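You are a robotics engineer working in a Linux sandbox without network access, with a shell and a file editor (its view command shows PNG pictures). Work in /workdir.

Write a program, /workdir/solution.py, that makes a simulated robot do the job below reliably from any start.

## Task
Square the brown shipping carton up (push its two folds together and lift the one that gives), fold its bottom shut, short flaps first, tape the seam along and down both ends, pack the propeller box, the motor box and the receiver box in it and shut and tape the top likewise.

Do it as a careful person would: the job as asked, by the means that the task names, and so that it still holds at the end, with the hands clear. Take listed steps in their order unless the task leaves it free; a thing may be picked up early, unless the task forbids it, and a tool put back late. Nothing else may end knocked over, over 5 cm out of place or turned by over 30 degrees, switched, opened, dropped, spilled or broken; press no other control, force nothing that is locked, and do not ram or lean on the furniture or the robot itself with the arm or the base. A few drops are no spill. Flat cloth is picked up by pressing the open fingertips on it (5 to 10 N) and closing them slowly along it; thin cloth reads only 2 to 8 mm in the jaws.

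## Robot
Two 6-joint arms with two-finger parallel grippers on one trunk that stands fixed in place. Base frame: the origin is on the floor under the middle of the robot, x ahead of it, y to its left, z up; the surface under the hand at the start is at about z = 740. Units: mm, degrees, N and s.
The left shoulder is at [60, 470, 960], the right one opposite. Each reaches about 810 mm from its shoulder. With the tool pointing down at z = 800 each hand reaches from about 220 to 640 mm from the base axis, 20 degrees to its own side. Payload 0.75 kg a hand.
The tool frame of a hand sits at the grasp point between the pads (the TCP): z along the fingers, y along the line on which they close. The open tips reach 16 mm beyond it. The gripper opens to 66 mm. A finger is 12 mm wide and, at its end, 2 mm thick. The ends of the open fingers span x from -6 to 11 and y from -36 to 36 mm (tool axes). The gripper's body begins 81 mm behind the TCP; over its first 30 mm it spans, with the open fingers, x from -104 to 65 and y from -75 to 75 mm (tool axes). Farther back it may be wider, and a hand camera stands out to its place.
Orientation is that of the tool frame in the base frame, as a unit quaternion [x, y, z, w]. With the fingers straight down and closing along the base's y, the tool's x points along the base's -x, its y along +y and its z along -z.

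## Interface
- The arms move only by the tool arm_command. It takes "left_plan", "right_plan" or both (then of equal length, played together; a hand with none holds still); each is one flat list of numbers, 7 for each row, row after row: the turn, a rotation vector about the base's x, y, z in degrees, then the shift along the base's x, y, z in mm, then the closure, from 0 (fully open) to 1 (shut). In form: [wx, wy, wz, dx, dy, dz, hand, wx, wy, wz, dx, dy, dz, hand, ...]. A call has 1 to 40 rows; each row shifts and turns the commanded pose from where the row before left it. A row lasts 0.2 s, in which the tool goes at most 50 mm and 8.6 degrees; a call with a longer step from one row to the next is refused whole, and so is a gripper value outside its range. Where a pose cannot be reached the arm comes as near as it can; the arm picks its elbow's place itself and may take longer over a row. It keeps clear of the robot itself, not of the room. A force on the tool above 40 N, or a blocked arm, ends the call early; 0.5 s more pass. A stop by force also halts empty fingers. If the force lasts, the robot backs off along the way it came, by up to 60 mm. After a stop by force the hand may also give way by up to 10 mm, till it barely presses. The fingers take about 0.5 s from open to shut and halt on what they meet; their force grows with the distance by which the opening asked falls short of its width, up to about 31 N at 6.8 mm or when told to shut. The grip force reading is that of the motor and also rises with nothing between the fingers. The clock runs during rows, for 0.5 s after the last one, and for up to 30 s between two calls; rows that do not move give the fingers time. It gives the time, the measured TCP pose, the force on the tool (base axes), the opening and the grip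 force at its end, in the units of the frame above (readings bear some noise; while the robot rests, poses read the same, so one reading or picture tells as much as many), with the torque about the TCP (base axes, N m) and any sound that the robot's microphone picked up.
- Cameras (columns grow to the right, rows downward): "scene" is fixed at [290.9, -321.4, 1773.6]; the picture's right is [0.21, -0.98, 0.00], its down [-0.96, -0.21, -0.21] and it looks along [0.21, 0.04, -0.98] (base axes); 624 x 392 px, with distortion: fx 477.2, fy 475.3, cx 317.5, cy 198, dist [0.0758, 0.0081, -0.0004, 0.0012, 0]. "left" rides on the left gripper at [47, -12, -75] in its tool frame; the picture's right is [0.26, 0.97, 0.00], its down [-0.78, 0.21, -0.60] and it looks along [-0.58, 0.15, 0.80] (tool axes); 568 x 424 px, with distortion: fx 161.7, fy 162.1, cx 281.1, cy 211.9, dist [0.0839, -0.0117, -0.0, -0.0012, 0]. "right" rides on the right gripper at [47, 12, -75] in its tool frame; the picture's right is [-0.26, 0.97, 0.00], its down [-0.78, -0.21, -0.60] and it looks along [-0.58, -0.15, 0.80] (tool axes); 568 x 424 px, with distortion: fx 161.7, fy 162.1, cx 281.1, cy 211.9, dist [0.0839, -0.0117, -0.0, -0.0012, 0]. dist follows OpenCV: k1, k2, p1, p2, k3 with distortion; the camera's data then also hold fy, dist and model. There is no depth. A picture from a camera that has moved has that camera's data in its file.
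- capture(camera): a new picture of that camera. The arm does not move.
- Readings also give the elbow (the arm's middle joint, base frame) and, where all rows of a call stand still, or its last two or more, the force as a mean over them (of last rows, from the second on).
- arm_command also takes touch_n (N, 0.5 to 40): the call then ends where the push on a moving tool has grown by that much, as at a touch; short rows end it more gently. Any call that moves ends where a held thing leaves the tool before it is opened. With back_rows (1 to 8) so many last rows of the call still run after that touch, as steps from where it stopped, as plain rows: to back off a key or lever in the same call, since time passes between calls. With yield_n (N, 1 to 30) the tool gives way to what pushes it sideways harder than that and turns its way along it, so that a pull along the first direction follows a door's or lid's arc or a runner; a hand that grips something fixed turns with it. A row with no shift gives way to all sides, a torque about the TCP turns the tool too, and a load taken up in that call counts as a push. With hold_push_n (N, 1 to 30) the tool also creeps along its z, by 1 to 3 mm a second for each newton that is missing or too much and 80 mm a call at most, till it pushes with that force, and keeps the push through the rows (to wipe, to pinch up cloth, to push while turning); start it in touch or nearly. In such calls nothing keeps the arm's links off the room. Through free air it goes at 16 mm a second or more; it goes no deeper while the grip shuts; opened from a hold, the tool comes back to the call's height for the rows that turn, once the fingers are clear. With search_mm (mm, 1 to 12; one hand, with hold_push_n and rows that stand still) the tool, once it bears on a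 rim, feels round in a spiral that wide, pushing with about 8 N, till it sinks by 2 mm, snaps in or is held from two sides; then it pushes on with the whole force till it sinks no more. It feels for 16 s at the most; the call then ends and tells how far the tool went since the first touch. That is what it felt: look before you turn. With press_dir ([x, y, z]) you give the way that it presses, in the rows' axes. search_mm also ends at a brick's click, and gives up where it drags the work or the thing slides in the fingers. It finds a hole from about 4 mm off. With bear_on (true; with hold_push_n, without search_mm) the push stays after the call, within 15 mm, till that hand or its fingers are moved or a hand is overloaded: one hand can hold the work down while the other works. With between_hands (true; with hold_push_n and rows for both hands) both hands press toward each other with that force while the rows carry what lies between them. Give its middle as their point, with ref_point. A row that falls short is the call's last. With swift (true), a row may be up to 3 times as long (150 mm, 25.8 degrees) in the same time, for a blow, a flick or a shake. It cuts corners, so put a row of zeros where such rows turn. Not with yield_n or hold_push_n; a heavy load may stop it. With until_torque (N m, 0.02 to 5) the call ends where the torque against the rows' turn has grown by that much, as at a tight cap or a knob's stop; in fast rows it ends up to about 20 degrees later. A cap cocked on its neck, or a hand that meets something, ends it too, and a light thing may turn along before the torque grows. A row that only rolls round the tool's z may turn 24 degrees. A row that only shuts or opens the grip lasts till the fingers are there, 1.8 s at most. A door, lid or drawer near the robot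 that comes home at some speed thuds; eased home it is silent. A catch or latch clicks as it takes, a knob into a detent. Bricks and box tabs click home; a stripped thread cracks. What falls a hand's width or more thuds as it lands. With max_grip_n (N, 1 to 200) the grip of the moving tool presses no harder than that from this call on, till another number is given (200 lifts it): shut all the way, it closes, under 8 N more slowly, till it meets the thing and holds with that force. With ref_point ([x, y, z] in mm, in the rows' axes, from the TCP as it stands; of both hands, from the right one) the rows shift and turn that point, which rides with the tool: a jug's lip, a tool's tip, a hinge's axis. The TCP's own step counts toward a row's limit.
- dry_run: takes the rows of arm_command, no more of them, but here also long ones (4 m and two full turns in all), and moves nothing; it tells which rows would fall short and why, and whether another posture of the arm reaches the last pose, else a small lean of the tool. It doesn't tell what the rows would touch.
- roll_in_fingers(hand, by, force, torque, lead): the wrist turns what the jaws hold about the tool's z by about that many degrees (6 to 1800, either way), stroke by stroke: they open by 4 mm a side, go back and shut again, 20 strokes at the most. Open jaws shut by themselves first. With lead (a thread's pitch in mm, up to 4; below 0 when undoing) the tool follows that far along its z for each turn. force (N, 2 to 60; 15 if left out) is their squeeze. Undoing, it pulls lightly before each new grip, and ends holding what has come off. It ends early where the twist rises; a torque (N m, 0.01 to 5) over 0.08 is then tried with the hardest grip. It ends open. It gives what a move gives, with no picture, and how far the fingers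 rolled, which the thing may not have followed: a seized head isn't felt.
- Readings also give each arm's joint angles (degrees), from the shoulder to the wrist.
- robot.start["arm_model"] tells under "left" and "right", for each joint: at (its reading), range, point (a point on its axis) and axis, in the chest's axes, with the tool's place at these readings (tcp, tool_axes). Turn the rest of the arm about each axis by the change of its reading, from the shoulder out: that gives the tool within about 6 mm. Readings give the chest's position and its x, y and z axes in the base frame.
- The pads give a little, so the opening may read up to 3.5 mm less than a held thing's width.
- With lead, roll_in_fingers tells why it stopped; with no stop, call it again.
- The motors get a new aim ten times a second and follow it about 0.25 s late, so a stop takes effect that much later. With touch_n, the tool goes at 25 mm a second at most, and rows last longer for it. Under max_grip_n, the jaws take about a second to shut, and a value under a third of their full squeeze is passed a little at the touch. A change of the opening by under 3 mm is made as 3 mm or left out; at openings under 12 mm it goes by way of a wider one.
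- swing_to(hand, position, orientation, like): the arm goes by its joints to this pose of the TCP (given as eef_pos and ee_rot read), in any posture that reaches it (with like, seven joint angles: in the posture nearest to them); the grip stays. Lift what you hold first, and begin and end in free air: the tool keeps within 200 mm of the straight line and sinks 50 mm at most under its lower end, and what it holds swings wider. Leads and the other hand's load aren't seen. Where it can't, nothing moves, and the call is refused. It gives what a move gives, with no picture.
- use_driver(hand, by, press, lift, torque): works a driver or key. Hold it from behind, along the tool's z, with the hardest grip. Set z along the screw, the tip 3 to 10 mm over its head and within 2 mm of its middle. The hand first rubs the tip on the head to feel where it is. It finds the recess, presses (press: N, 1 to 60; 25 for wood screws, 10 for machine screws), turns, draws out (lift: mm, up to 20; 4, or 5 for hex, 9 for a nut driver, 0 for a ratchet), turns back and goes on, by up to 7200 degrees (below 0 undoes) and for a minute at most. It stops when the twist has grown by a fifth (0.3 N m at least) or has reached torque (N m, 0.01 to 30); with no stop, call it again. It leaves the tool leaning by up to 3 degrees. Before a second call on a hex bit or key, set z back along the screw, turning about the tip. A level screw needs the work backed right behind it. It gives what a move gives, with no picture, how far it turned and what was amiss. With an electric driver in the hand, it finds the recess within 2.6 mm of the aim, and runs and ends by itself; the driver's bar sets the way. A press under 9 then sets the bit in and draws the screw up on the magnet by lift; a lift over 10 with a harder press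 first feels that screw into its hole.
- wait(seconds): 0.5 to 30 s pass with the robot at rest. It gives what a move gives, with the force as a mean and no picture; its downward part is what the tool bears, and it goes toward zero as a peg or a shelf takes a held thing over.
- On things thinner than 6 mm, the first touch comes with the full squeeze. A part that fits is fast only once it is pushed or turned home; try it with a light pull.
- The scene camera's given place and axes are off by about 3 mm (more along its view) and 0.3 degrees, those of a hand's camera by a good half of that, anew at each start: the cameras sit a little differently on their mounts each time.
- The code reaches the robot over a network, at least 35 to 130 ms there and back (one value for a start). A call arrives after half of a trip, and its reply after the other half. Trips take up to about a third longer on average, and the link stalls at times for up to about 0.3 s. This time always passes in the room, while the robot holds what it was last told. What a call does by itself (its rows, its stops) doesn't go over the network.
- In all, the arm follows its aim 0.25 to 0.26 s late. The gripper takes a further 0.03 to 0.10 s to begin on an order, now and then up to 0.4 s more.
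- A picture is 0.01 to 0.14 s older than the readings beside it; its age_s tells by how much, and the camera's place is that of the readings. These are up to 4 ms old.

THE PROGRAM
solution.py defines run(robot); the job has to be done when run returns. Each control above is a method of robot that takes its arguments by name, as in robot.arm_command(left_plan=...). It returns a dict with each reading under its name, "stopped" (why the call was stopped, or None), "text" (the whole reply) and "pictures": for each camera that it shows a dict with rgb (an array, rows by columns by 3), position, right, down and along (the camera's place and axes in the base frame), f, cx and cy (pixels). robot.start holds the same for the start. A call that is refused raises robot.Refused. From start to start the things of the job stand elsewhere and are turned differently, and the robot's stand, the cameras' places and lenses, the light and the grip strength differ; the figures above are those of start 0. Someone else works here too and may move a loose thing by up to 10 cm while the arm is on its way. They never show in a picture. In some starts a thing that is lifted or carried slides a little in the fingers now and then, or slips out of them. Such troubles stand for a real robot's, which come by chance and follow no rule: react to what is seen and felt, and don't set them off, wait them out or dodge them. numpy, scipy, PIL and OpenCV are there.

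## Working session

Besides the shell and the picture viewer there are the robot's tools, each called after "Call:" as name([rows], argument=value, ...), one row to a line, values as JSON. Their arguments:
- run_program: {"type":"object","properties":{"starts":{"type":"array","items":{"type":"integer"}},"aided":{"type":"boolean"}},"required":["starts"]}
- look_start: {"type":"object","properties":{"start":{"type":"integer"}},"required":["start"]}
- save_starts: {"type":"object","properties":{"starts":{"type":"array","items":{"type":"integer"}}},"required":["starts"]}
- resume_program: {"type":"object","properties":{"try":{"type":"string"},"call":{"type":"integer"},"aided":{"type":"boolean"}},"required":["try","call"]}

Start 0 reads:
time_s: 0.0
left_eef_pos: [345.7, 69.5, 1027.6]
left_ee_rot: [0.002, 1.0, 0.008, -0.004]
left_wrist_force: [-0.5, 0.9, -0.4]
left_ft_torque: [-0.01, -0.01, 0.03]
left_width: 65.9
left_finger_force: 0.1
left_joint angles: [54.5, 29.0, 0.0, 54.6, -0.1, 97.5, 54.3]
left_elbow: [174.0, 308.9, 1194.0]
right_eef_pos: [325.5, -315.3, 1063.6]
right_ee_rot: [-0.001, 1.0, -0.004, -0.005]
right_wrist_force: [0.5, 0.4, 0.5]
right_ft_torque: [0.04, -0.02, 0.01]
right_width: 65.9
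right_finger_force: 0.0
right_joint angles: [30.2, -9.4, 0.0, 99.8, 0.0, 90.3, 30.1]
right_elbow: [68.9, -465.0, 1266.0]
chest position: [0.0, -0.0, 960.0]
chest axes: [[1.0, 0.0, 0.0], [0.0, 1.0, 0.0], [0.0, 0.0, 1.0]]
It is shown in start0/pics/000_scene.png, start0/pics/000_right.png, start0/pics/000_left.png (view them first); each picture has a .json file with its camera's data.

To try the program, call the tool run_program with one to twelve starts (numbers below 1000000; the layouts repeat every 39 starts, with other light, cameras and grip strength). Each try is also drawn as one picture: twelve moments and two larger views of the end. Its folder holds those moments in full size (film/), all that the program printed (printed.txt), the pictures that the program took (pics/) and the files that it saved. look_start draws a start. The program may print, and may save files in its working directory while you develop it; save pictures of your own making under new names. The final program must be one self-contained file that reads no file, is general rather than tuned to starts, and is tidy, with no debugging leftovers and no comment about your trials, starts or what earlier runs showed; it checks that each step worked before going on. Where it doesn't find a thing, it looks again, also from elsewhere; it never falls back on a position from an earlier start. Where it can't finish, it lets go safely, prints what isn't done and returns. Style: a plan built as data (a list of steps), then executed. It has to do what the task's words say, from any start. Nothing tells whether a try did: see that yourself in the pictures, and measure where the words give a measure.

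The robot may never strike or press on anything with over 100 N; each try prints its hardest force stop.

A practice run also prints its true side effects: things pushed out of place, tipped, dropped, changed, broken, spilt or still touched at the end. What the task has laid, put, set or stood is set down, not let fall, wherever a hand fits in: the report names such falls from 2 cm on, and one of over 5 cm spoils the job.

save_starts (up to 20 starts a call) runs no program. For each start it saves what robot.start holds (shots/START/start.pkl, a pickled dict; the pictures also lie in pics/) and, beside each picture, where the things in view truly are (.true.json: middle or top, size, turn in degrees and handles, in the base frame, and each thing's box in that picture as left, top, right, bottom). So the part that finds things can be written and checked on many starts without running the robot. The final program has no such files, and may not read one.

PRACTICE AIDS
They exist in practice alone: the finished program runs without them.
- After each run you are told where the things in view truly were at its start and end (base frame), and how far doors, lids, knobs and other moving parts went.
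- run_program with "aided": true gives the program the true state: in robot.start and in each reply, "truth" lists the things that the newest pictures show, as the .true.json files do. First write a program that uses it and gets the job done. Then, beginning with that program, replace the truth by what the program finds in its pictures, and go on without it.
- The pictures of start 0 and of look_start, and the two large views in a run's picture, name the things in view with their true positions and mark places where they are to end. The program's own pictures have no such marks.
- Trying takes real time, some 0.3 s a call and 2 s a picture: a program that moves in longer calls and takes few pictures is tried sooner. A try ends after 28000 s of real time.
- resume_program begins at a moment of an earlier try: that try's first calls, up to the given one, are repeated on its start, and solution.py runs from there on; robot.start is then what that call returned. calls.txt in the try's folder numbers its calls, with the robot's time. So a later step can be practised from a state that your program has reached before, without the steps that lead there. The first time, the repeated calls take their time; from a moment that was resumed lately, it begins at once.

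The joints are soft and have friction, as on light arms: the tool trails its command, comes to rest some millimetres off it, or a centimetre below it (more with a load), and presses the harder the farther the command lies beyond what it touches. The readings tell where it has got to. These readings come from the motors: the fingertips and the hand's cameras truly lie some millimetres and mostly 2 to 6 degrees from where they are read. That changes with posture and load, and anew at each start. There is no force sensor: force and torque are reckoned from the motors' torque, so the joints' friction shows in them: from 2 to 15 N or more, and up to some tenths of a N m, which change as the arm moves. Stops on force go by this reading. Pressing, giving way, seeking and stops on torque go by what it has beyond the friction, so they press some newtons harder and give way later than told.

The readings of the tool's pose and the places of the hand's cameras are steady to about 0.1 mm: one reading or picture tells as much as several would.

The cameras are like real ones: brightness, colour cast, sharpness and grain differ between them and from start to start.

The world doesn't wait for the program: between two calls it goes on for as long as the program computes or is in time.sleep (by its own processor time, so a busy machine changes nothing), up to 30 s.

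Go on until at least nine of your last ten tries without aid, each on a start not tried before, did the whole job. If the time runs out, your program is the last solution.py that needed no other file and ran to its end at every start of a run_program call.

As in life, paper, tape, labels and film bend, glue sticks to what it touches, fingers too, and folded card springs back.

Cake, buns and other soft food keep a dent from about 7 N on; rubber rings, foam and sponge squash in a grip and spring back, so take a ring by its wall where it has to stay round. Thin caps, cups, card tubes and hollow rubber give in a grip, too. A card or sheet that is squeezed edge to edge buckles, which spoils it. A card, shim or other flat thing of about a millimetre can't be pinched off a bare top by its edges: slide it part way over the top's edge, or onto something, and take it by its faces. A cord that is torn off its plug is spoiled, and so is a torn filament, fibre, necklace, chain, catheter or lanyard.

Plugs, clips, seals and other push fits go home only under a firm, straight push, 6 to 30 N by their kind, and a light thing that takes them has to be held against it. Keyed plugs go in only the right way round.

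```bash
cd /workdir; ls -laR . | head -50; cat start0/pics/*.json; nproc; free -g; python3 -c "import numpy, scipy, cv2, PIL; print(numpy.__version__, scipy.__version__, cv2.__version__, PIL.__version__)"
```

```text
.:
total 16
drwxr-xr-x  4 agent agent 4096 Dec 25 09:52 .
drwxr-xr-x 22 root  root  4096 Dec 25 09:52 ..
drwxr-xr-x  2 agent agent 4096 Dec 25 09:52 pics
drwxr-xr-x  3 agent agent 4096 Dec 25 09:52 start0

./pics:
total 8
drwxr-xr-x 2 agent agent 4096 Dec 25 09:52 .
drwxr-xr-x 4 agent agent 4096 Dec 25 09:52 ..

./start0:
total 12
drwxr-xr-x 3 agent agent 4096 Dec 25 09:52 .
drwxr-xr-x 4 agent agent 4096 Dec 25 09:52 ..
drwxr-xr-x 2 agent agent 4096 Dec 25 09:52 pics

./start0/pics:
total 1016
drwxr-xr-x 2 agent agent   4096 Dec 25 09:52 .
drwxr-xr-x 3 agent agent   4096 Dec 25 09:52 ..
-rw-r--r-- 1 agent agent    272 Jan  1  1970 000_left.json
-rw-r--r-- 1 agent agent 336885 Jan  1  1970 000_left.png
-rw-r--r-- 1 agent agent    274 Jan  1  1970 000_right.json
-rw-r--r-- 1 agent agent 341314 Jan  1  1970 000_right.png
-rw-r--r-- 1 agent agent    275 Jan  1  1970 000_scene.json
-rw-r--r-- 1 agent agent 332742 Jan  1  1970 000_scene.png
{"position": [300.1, 57.3, 1103.0], "right": [-0.2519, 0.9676, 0.0163], "down": [0.7818, 0.1935, 0.5927], "along": [0.5704, 0.1621, -0.8052], "f": 161.7, "cx": 281.1, "cy": 211.9, "fy": 162.1, "dist": [0.0839, -0.0117, -0.0, -0.0012, 0], "model": "radial", "age_s": 0.053}{"position": [279.6, -302.4, 1138.7], "right": [0.2541, 0.9671, -0.0106], "down": [0.7831, -0.1993, 0.589], "along": [0.5675, -0.158, -0.8081], "f": 161.7, "cx": 281.1, "cy": 211.9, "fy": 162.1, "dist": [0.0839, -0.0117, -0.0, -0.0012, 0], "model": "radial", "age_s": 0.036}{"position": [290.9, -321.4, 1773.6], "right": [0.2109, -0.9775, 0.0], "down": [-0.9557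, -0.2062, -0.2102], "along": [0.2055, 0.0443, -0.9777], "f": 477.2, "cx": 317.5, "cy": 198.0, "fy": 475.3, "dist": [0.0758, 0.0081, -0.0004, 0.0012, 0], "model": "radial", "age_s": 0.119}2
               total        used        free      shared  buff/cache   available
Mem:               3           0           3           0           0           3
Swap:              0           0           0
2.3.5 1.16.1 4.12.0 12.3.0
```

View /workdir/start0/pics/000_scene.png

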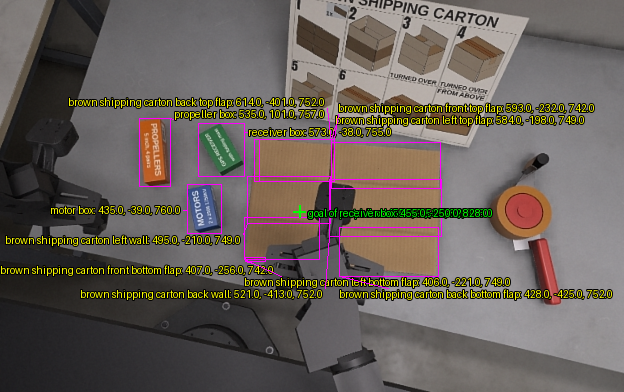

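View /workdir/start0/pics/000_right.png

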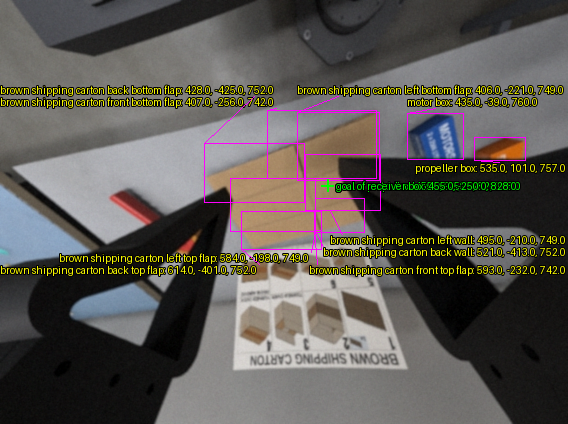

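View /workdir/start0/pics/000_left.png

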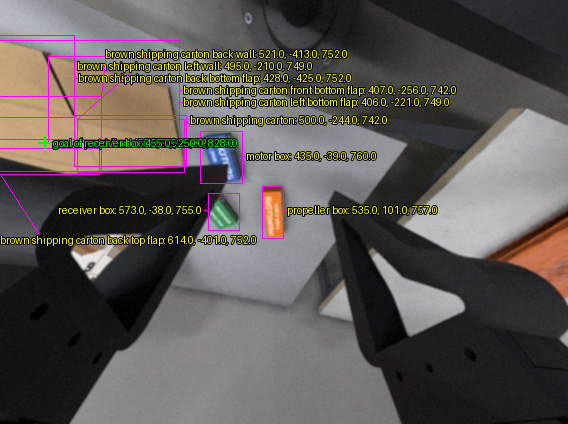

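Call:
save_starts(starts=[0,1,2,3,4,5,6,7,8,9,10,11,12,13,14,15,16,17,18,19])

```text
shots/0: start.pkl, pics/000_scene.true.json, pics/000_right.true.json, pics/000_left.true.json
shots/1: start.pkl, pics/000_scene.true.json, pics/000_right.true.json, pics/000_left.true.json
shots/2: start.pkl, pics/000_scene.true.json, pics/000_right.true.json, pics/000_left.true.json
shots/3: start.pkl, pics/000_scene.true.json, pics/000_right.true.json, pics/000_left.true.json
shots/4: start.pkl, pics/000_scene.true.json, pics/000_right.true.json, pics/000_left.true.json
shots/5: start.pkl, pics/000_scene.true.json, pics/000_right.true.json, pics/000_left.true.json
shots/6: start.pkl, pics/000_scene.true.json, pics/000_right.true.json, pics/000_left.true.json
shots/7: start.pkl, pics/000_scene.true.json, pics/000_right.true.json, pics/000_left.true.json
shots/8: start.pkl, pics/000_scene.true.json, pics/000_right.true.json, pics/000_left.true.json
shots/9: start.pkl, pics/000_scene.true.json, pics/000_right.true.json, pics/000_left.true.json
shots/10: start.pkl, pics/000_scene.true.json, pics/000_right.true.json, pics/000_left.true.json
shots/11: start.pkl, pics/000_scene.true.json, pics/000_right.true.json, pics/000_left.true.json
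shots/12: start.pkl, pics/000_scene.true.json, pics/000_right.true.json, pics/000_left.true.json
shots/13: start.pkl, pics/000_scene.true.json, pics/000_right.true.json, pics/000_left.true.json
shots/14: start.pkl, pics/000_scene.true.json, pics/000_right.true.json, pics/000_left.true.json
shots/15: start.pkl, pics/000_scene.true.json, pics/000_right.true.json, pics/000_left.true.json
shots/16: start.pkl, pics/000_scene.true.json, pics/000_right.true.json, pics/000_left.true.json
shots/17: start.pkl, pics/000_scene.true.json, pics/000_right.true.json, pics/000_left.true.json
shots/18: start.pkl, pics/000_scene.true.json, pics/000_right.true.json, pics/000_left.true.json
shots/19: start.pkl, pics/000_scene.true.json, pics/000_right.true.json, pics/000_left.true.json
```

Call:
save_starts(starts=[20,21,22,23,24,25,26,27,28,29,30,31,32,33,34,35,36,37,38])

```text
shots/20: start.pkl, pics/000_scene.true.json, pics/000_right.true.json, pics/000_left.true.json
shots/21: start.pkl, pics/000_scene.true.json, pics/000_right.true.json, pics/000_left.true.json
shots/22: start.pkl, pics/000_scene.true.json, pics/000_right.true.json, pics/000_left.true.json
shots/23: start.pkl, pics/000_scene.true.json, pics/000_right.true.json, pics/000_left.true.json
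shots/24: start.pkl, pics/000_scene.true.json, pics/000_right.true.json, pics/000_left.true.json
shots/25: start.pkl, pics/000_scene.true.json, pics/000_right.true.json, pics/000_left.true.json
shots/26: start.pkl, pics/000_scene.true.json, pics/000_right.true.json, pics/000_left.true.json
shots/27: start.pkl, pics/000_scene.true.json, pics/000_right.true.json, pics/000_left.true.json
shots/28: start.pkl, pics/000_scene.true.json, pics/000_right.true.json, pics/000_left.true.json
shots/29: start.pkl, pics/000_scene.true.json, pics/000_right.true.json, pics/000_left.true.json
shots/30: start.pkl, pics/000_scene.true.json, pics/000_right.true.json, pics/000_left.true.json
shots/31: start.pkl, pics/000_scene.true.json, pics/000_right.true.json, pics/000_left.true.json
shots/32: start.pkl, pics/000_scene.true.json, pics/000_right.true.json, pics/000_left.true.json
shots/33: start.pkl, pics/000_scene.true.json, pics/000_right.true.json, pics/000_left.true.json
shots/34: start.pkl, pics/000_scene.true.json, pics/000_right.true.json, pics/000_left.true.json
shots/35: start.pkl, pics/000_scene.true.json, pics/000_right.true.json, pics/000_left.true.json
shots/36: start.pkl, pics/000_scene.true.json, pics/000_right.true.json, pics/000_left.true.json
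shots/37: start.pkl, pics/000_scene.true.json, pics/000_right.true.json, pics/000_left.true.json
shots/38: start.pkl, pics/000_scene.true.json, pics/000_right.true.json, pics/000_left.true.json
```

```bash
cd /workdir; ls shots/0/pics; cat shots/0/pics/000_scene.true.json; python3 -c "
import pickle
d=pickle.load(open('shots/0/start.pkl','rb'))
for k,v in d.items():
    if k=='pictures':
        for c,p in v.items():
            print(c,{a:(b if a!='rgb' else b.shape) for a,b in p.items()})
    else: print(k,':',v)
"
```

```text
000_left.json
000_left.png
000_left.true.json
000_right.json
000_right.png
000_right.true.json
000_scene.json
000_scene.png
000_scene.true.json
{"time_s": 0.0, "things": [{"name": "brown shipping carton", "centre": [500.0, -244.0, 742.0], "size": [240.0, 101.0, 4.0], "yaw": -83.0, "tilt": 0, "foot_top_z": [740.0, 743.0]}, {"name": "propeller box", "centre": [535.0, 101.0, 757.0], "size": [140.0, 45.0, 35.0], "yaw": -159.0, "tilt": 0, "foot_top_z": [740.0, 775.0], "box": [139, 118, 170, 186]}, {"name": "brown shipping carton inside", "top": [455.0, -250.0, 828.0], "size": [228.0, 158.0], "yaw": -83.0}, {"name": "motor box", "centre": [435.0, -39.0, 760.0], "size": [90.0, 48.0, 40.0], "yaw": 26.0, "tilt": 0, "foot_top_z": [740.0, 780.0], "box": [187, 184, 221, 233]}, {"name": "receiver box", "centre": [573.0, -38.0, 755.0], "size": [100.0, 55.0, 30.0], "yaw": 43.0, "tilt": 0, "foot_top_z": [740.0, 770.0], "box": [198, 123, 244, 176]}, {"name": "brown shipping carton front bottom flap", "centre": [407.0, -256.0, 742.0], "handles": [[367.0, -222.0, 742.0]], "moves": "turns", "axis": [-0.13, 0.99, 0.0], "pivot": [449.0, -251.0, 742.0], "now": 0.0, "shut_open": [90.0, 0.0], "box": [245, 257, 265, 261]}, {"name": "brown shipping carton left bottom flap",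 "centre": [406.0, -221.0, 749.0], "handles": [[375.0, -253.0, 750.0]], "moves": "turns", "axis": [0.13, -0.99, 0.03], "pivot": [449.0, -216.0, 749.0], "now": 0.0, "shut_open": [90.0, 0.0], "box": [244, 217, 319, 259]}, {"name": "brown shipping carton back bottom flap", "centre": [428.0, -425.0, 752.0], "handles": [[399.0, -468.0, 752.0]], "moves": "turns", "axis": [0.13, -0.99, 0.0], "pivot": [471.0, -419.0, 752.0], "now": 0.0, "shut_open": [90.0, 0.0], "box": [339, 227, 438, 276]}, {"name": "brown shipping carton left wall", "centre": [495.0, -210.0, 749.0], "moves": "turns", "axis": [-0.99, -0.13, 0.0], "pivot": [506.0, -294.0, 750.0], "now": 2.0, "shut_open": [90.0, 0.0], "box": [247, 176, 330, 223]}, {"name": "brown shipping carton back wall", "centre": [521.0, -413.0, 752.0], "moves": "turns", "axis": [-0.99, -0.13, 0.0], "pivot": [537.0, -532.0, 750.0], "now": 178.0, "shut_open": [90.0, 0.0], "box": [329, 179, 441, 236]}, {"name": "brown shipping carton left top flap", "centre": [584.0, -198.0, 749.0], "handles": [[619.0, -194.0, 749.0]], "moves": "turns", "axis": [-0.13, 0.99, -0.03], "pivot": [541.0, -204.0, 749.0], "now": 0.0, "shut_open": [90.0, 0.0], "box": [254, 139, 331, 181]}, {"name": "brown shipping carton front top flap", "centre": [593.0, -232.0, 742.0], "handles": [[627.0, -228.0, 742.0]], "moves": "turns", "axis": [0.13, -0.99, 0.0], "pivot": [550.0, -238.0, 742.0], "now": 0.0, "shut_open": [90.0, 0.0], "box": [259, 139, 334, 181]}, {"name": "brown shipping carton back top flap", "centre": [614.0, -401.0, 752.0], "handles": [[649.0, -397.0, 752.0]], "moves": "turns", "axis": [-0.13, 0.99, 0.0], "pivot": [571.0, -406.0, 752.0], "now": 0.0, "shut_open": [90.0, 0.0], "box": [331, 142, 440, 188]}]}stopped : None
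text : time_s: 0.0
left_eef_pos: [345.7, 69.5, 1027.6]
left_ee_rot: [0.002, 1.0, 0.008, -0.004]
left_wrist_force: [-0.5, 0.9, -0.4]
left_ft_torque: [-0.01, -0.01, 0.03]
left_width: 65.9
left_finger_force: 0.1
left_joint angles: [54.5, 29.0, 0.0, 54.6, -0.1, 97.5, 54.3]
left_elbow: [174.0, 308.9, 1194.0]
right_eef_pos: [325.5, -315.3, 1063.6]
right_ee_rot: [-0.001, 1.0, -0.004, -0.005]
right_wrist_force: [0.5, 0.4, 0.5]
right_ft_torque: [0.04, -0.02, 0.01]
right_width: 65.9
right_finger_force: 0.0
right_joint angles: [30.2, -9.4, 0.0, 99.8, 0.0, 90.3, 30.1]
right_elbow: [68.9, -465.0, 1266.0]
chest position: [0.0, -0.0, 960.0]
chest axes: [[1.0, 0.0, 0.0], [0.0, 1.0, 0.0], [0.0, 0.0, 1.0]]
time_s : 0.0
left_eef_pos : [345.7, 69.5, 1027.6]
left_ee_rot : [0.002, 1.0, 0.008, -0.004]
left_wrist_force : [-0.5, 0.9, -0.4]
left_ft_torque : [-0.01, -0.01, 0.03]
left_width : 65.9
left_finger_force : 0.1
left_joint angles : [54.5, 29.0, 0.0, 54.6, -0.1, 97.5, 54.3]
left_elbow : [174.0, 308.9, 1194.0]
right_eef_pos : [325.5, -315.3, 1063.6]
right_ee_rot : [-0.001, 1.0, -0.004, -0.005]
right_wrist_force : [0.5, 0.4, 0.5]
right_ft_torque : [0.04, -0.02, 0.01]
right_width : 65.9
right_finger_force : 0.0
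right_joint angles : [30.2, -9.4, 0.0, 99.8, 0.0, 90.3, 30.1]
right_elbow : [68.9, -465.0, 1266.0]
chest position : [0.0, -0.0, 960.0]
chest axes : [[1.0, 0.0, 0.0], [0.0, 1.0, 0.0], [0.0, 0.0, 1.0]]
scene {'position': array([ 290.9, -321.4, 1773.6]), 'right': array([ 0.2109, -0.9775,  0.    ]), 'down': array([-0.9557, -0.2062, -0.2102]), 'along': array([ 0.2055,  0.0443, -0.9777]), 'f': 477.2, 'cx': 317.5, 'cy': 198.0, 'fy': 475.3, 'dist': array([ 0.0758,  0.0081, -0.0004,  0.0012,  0.    ]), 'model': 'radial', 'age_s': 0.119, 'rgb': (392, 624, 3)}
right {'position': array([ 279.6, -302.4, 1138.7]), 'right': array([ 0.2541,  0.9671, -0.0106]), 'down': array([ 0.7831, -0.1993,  0.589 ]), 'along': array([ 0.5675, -0.158 , -0.8081]), 'f': 161.7, 'cx': 281.1, 'cy': 211.9, 'fy': 162.1, 'dist': array([ 0.0839, -0.0117, -0.    , -0.0012,  0.    ]), 'model': 'radial', 'age_s': 0.036, 'rgb': (424, 568, 3)}
left {'position': array([ 300.1,   57.3, 1103. ]), 'right': array([-0.2519,  0.9676,  0.0163]), 'down': array([0.7818, 0.1935, 0.5927]), 'along': array([ 0.5704,  0.1621, -0.8052]), 'f': 161.7, 'cx': 281.1, 'cy': 211.9, 'fy': 162.1, 'dist': array([ 0.0839, -0.0117, -0.    , -0.0012,  0.    ]), 'model': 'radial', 'age_s': 0.053, 'rgb': (424, 568, 3)}
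arm_model : {'left': {'at': [54.55, 28.96, 0.0, 54.61, -0.08, 97.46, 54.27], 'range': [[-175.0, 175.0], [-104.0, 70.0], [0.0, 0.0], [2.0, 178.0], [-175.0, 175.0], [-105.0, 126.0], [-175.0, 175.0]], 'point': [[60.0, 470.0, -48.1], [60.0, 470.0, 0.0], [60.0, 470.0, 0.0], [174.5, 309.2, 233.6], [289.8, 147.3, 256.0], [347.4, 66.4, 267.2], [346.4, 68.0, 162.5]], 'axis': [[0.0, 0.0, -1.0], [0.8146, 0.5801, 0.0], [0.0, 0.0, 0.0], [0.8146, 0.5801, 0.0], [-0.5764, 0.8095, -0.1119], [0.8145, 0.5802, 0.0014], [0.0093, -0.0155, 0.9998]], 'slides': [False, False, False, False, False, False, False], 'tcp': [345.6, 69.5, 67.5], 'tool_axes': [[-1.0, 0.0039, 0.0086], [0.004, 0.9999, 0.0154], [-0.0085, 0.0155, -0.9998]]}, 'right': {'at': [30.21, -9.37, 0.0, 99.83, 0.01, 90.33, 30.05], 'range': [[-175.0, 175.0], [-104.0, 70.0], [0.0, 0.0], [2.0, 178.0], [-175.0, 175.0], [-105.0, 126.0], [-175.0, 175.0]], 'point': [[60.0, -470.0, -48.0], [60.0, -470.0, 0.0], [60.0, -470.0, 0.0], [68.6, -465.0, 305.7], [241.4, -364.4, 304.1], [327.8, -314.1, 303.3], [326.6, -314.8, 198.6]], 'axis': [[0.0, 0.0, 1.0], [-0.5031, 0.8642, 0.0], [0.0, 0.0, 0.0], [-0.5031, 0.8642, 0.0], [0.8642, 0.5031, -0.008], [-0.5031, 0.8642, 0.0001], [-0.0119, -0.0068, -0.9999]], 'slides': [False, False, False, False, False, False, False], 'tcp': [325.5, -315.4, 103.6], 'tool_axes': [[-0.9999, -0.0018, 0.0112], [-0.0019, 1.0, -0.0068], [-0.0111, -0.0068, -0.9999]]}}
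```

```bash
cd /workdir; mkdir -p v; python3 -c "
import pickle, cv2, numpy as np
for s in [0,1,2,3]:
    d=pickle.load(open(f'shots/{s}/start.pkl','rb'))
    im=d['pictures']['scene']['rgb']
    cv2.imwrite(f'v/s{s}.png',cv2.resize(im[:,:,::-1],None,fx=2.5,fy=2.5,interpolation=cv2.INTER_CUBIC))
ims=[]
for s in range(39):
    d=pickle.load(open(f'shots/{s}/start.pkl','rb'))
    im=d['pictures']['scene']['rgb'][:,:,::-1].copy()
    im=cv2.resize(im,(624,392))
    cv2.putText(im,str(s),(5,25),0,1,(0,255,255),2)
    ims.append(im)
ims.append(ims[0]*0)
for k in range(0,39,9):
    g=ims[k:k+9]
    while len(g)<9: g.append(ims[0]*0)
    cv2.imwrite(f'v/m{k//9}.png',np.vstack([np.hstack(g[i*3:i*3+3]) for i in range(3)]))
"
```

```text
(no output)
```

View /workdir/v/s0.png

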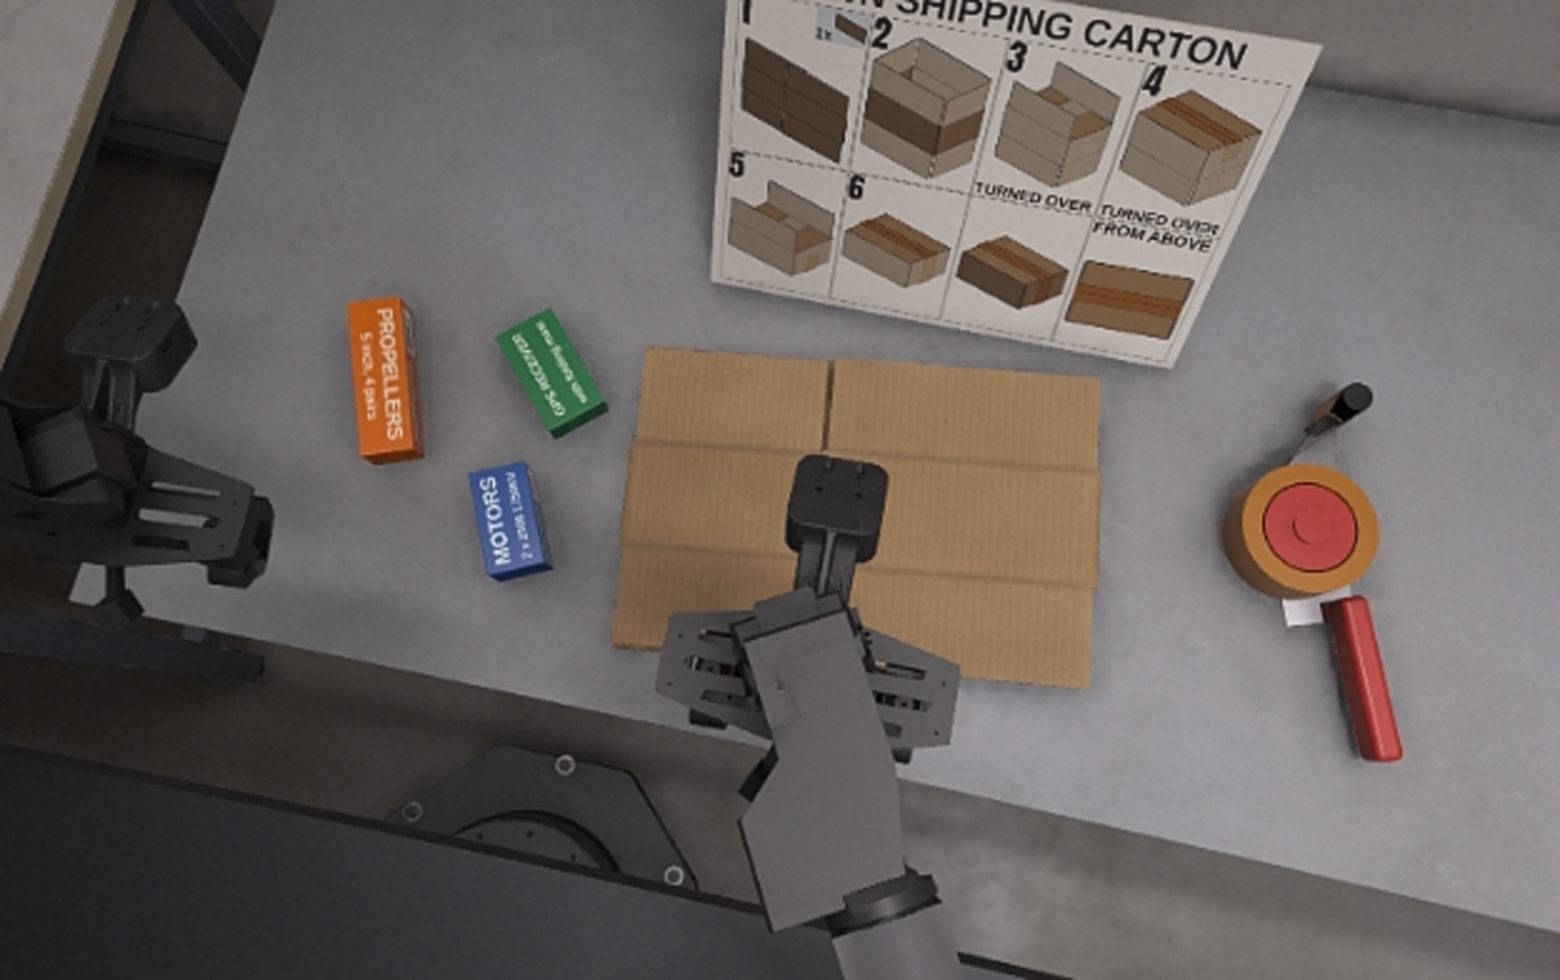

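View /workdir/v/m0.png

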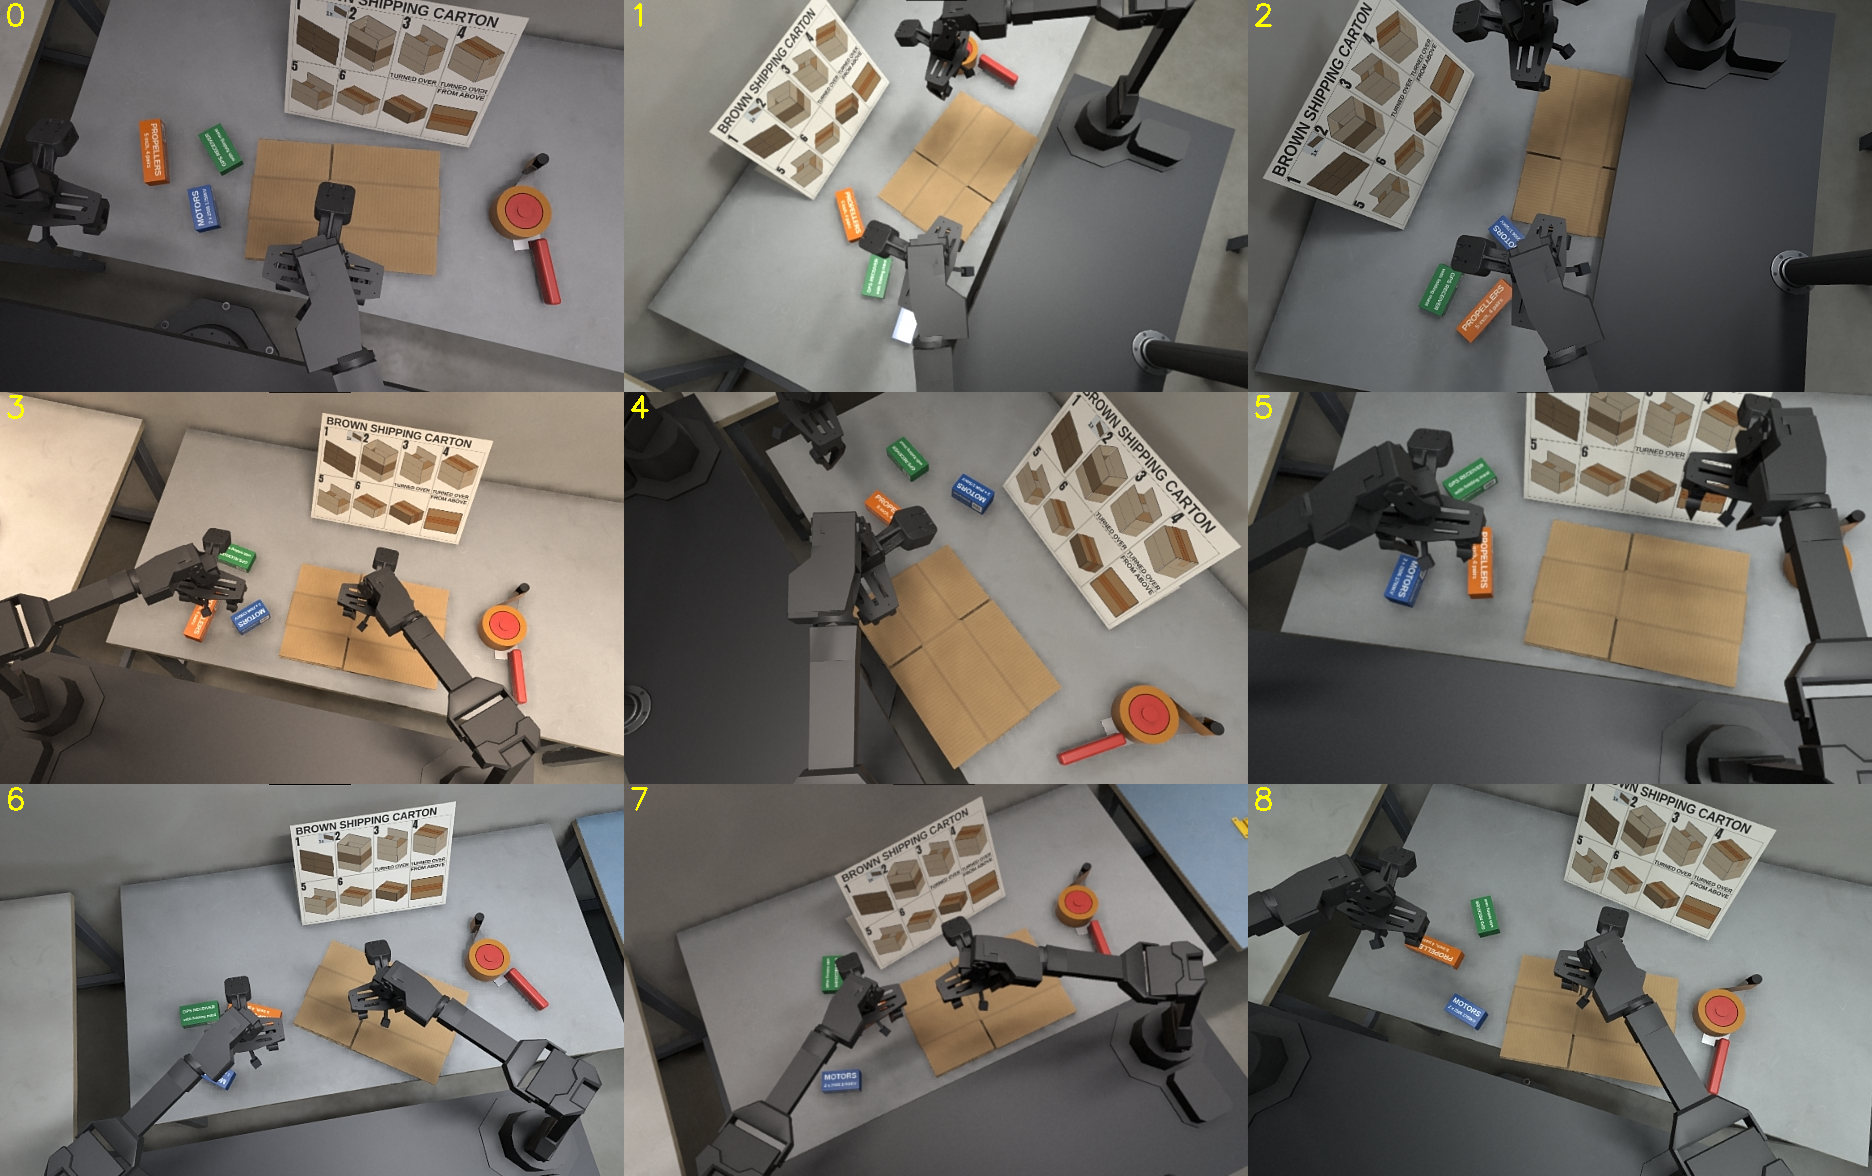

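View /workdir/v/m1.png

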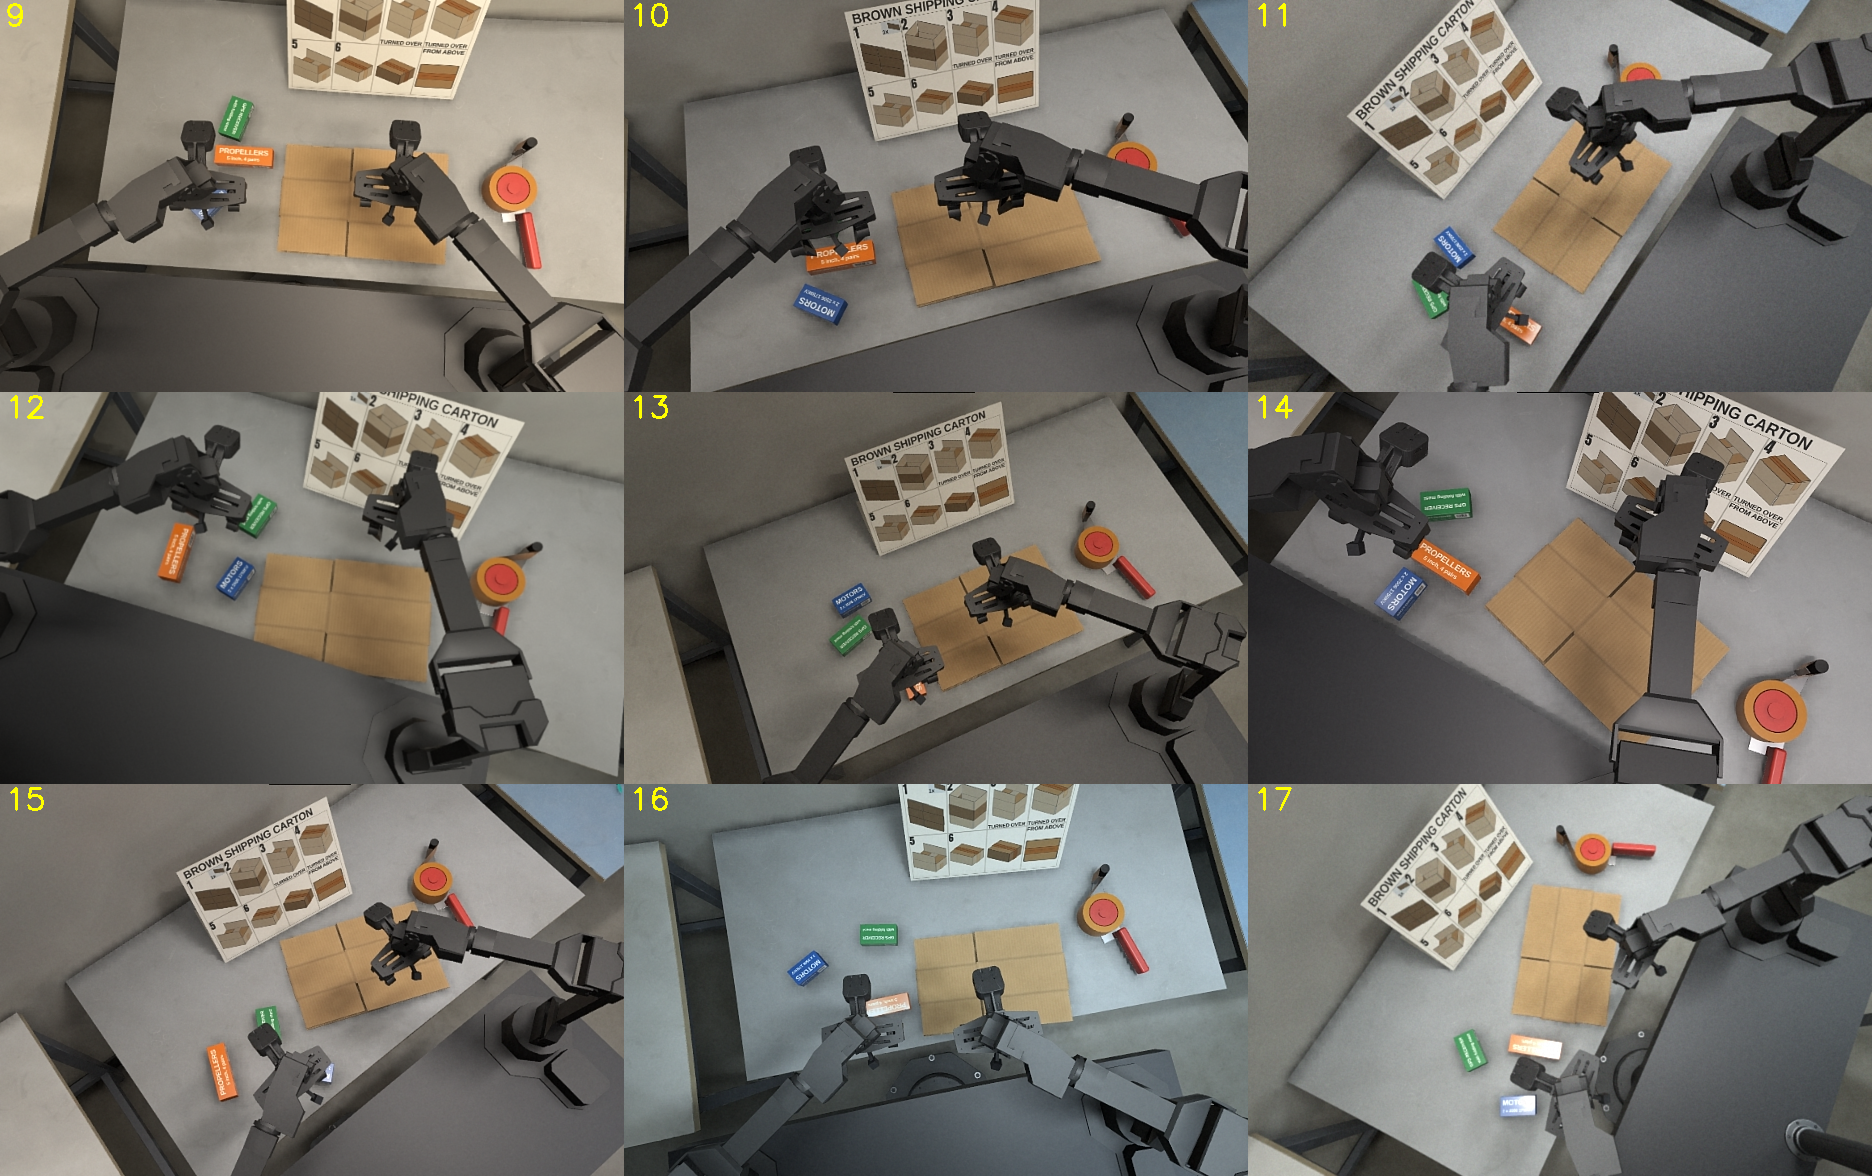

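```bash
cd /workdir; python3 -c "
import json,pickle
import numpy as np
names=set()
for s in range(39):
    T={}
    for c in ['scene','left','right']:
        for t in json.load(open(f'shots/{s}/pics/000_{c}.true.json'))['things']:
            T[t['name']]=t
    names|=set(T)
    d=pickle.load(open(f'shots/{s}/start.pkl','rb'))
    c=T['brown shipping carton']
    f=lambda n:(T[n]['centre'][:2],T[n]['yaw']) if n in T else None
    print(s,c['centre'],c['size'],c['yaw'],'|',f('propeller box'),f('motor box'),f('receiver box'),'| cam',d['pictures']['scene']['position'],d['pictures']['scene']['f'],d['pictures']['scene']['rgb'].shape[:2], d['chest position'], d['arm_model']['left']['point'][1])
print(names)
"
```

```text
0 [500.0, -244.0, 742.0] [240.0, 101.0, 4.0] -83.0 | ([535.0, 101.0], -159.0) ([435.0, -39.0], 26.0) ([573.0, -38.0], 43.0) | cam [ 290.9 -321.4 1773.6] 477.2 (392, 624) [0.0, -0.0, 960.0] [60.0, 470.0, 0.0]Traceback (most recent call last):
  File "<string>", line 12, in <module>
    c=T['brown shipping carton']
      ~^^^^^^^^^^^^^^^^^^^^^^^^^
KeyError: 'brown shipping carton'
```

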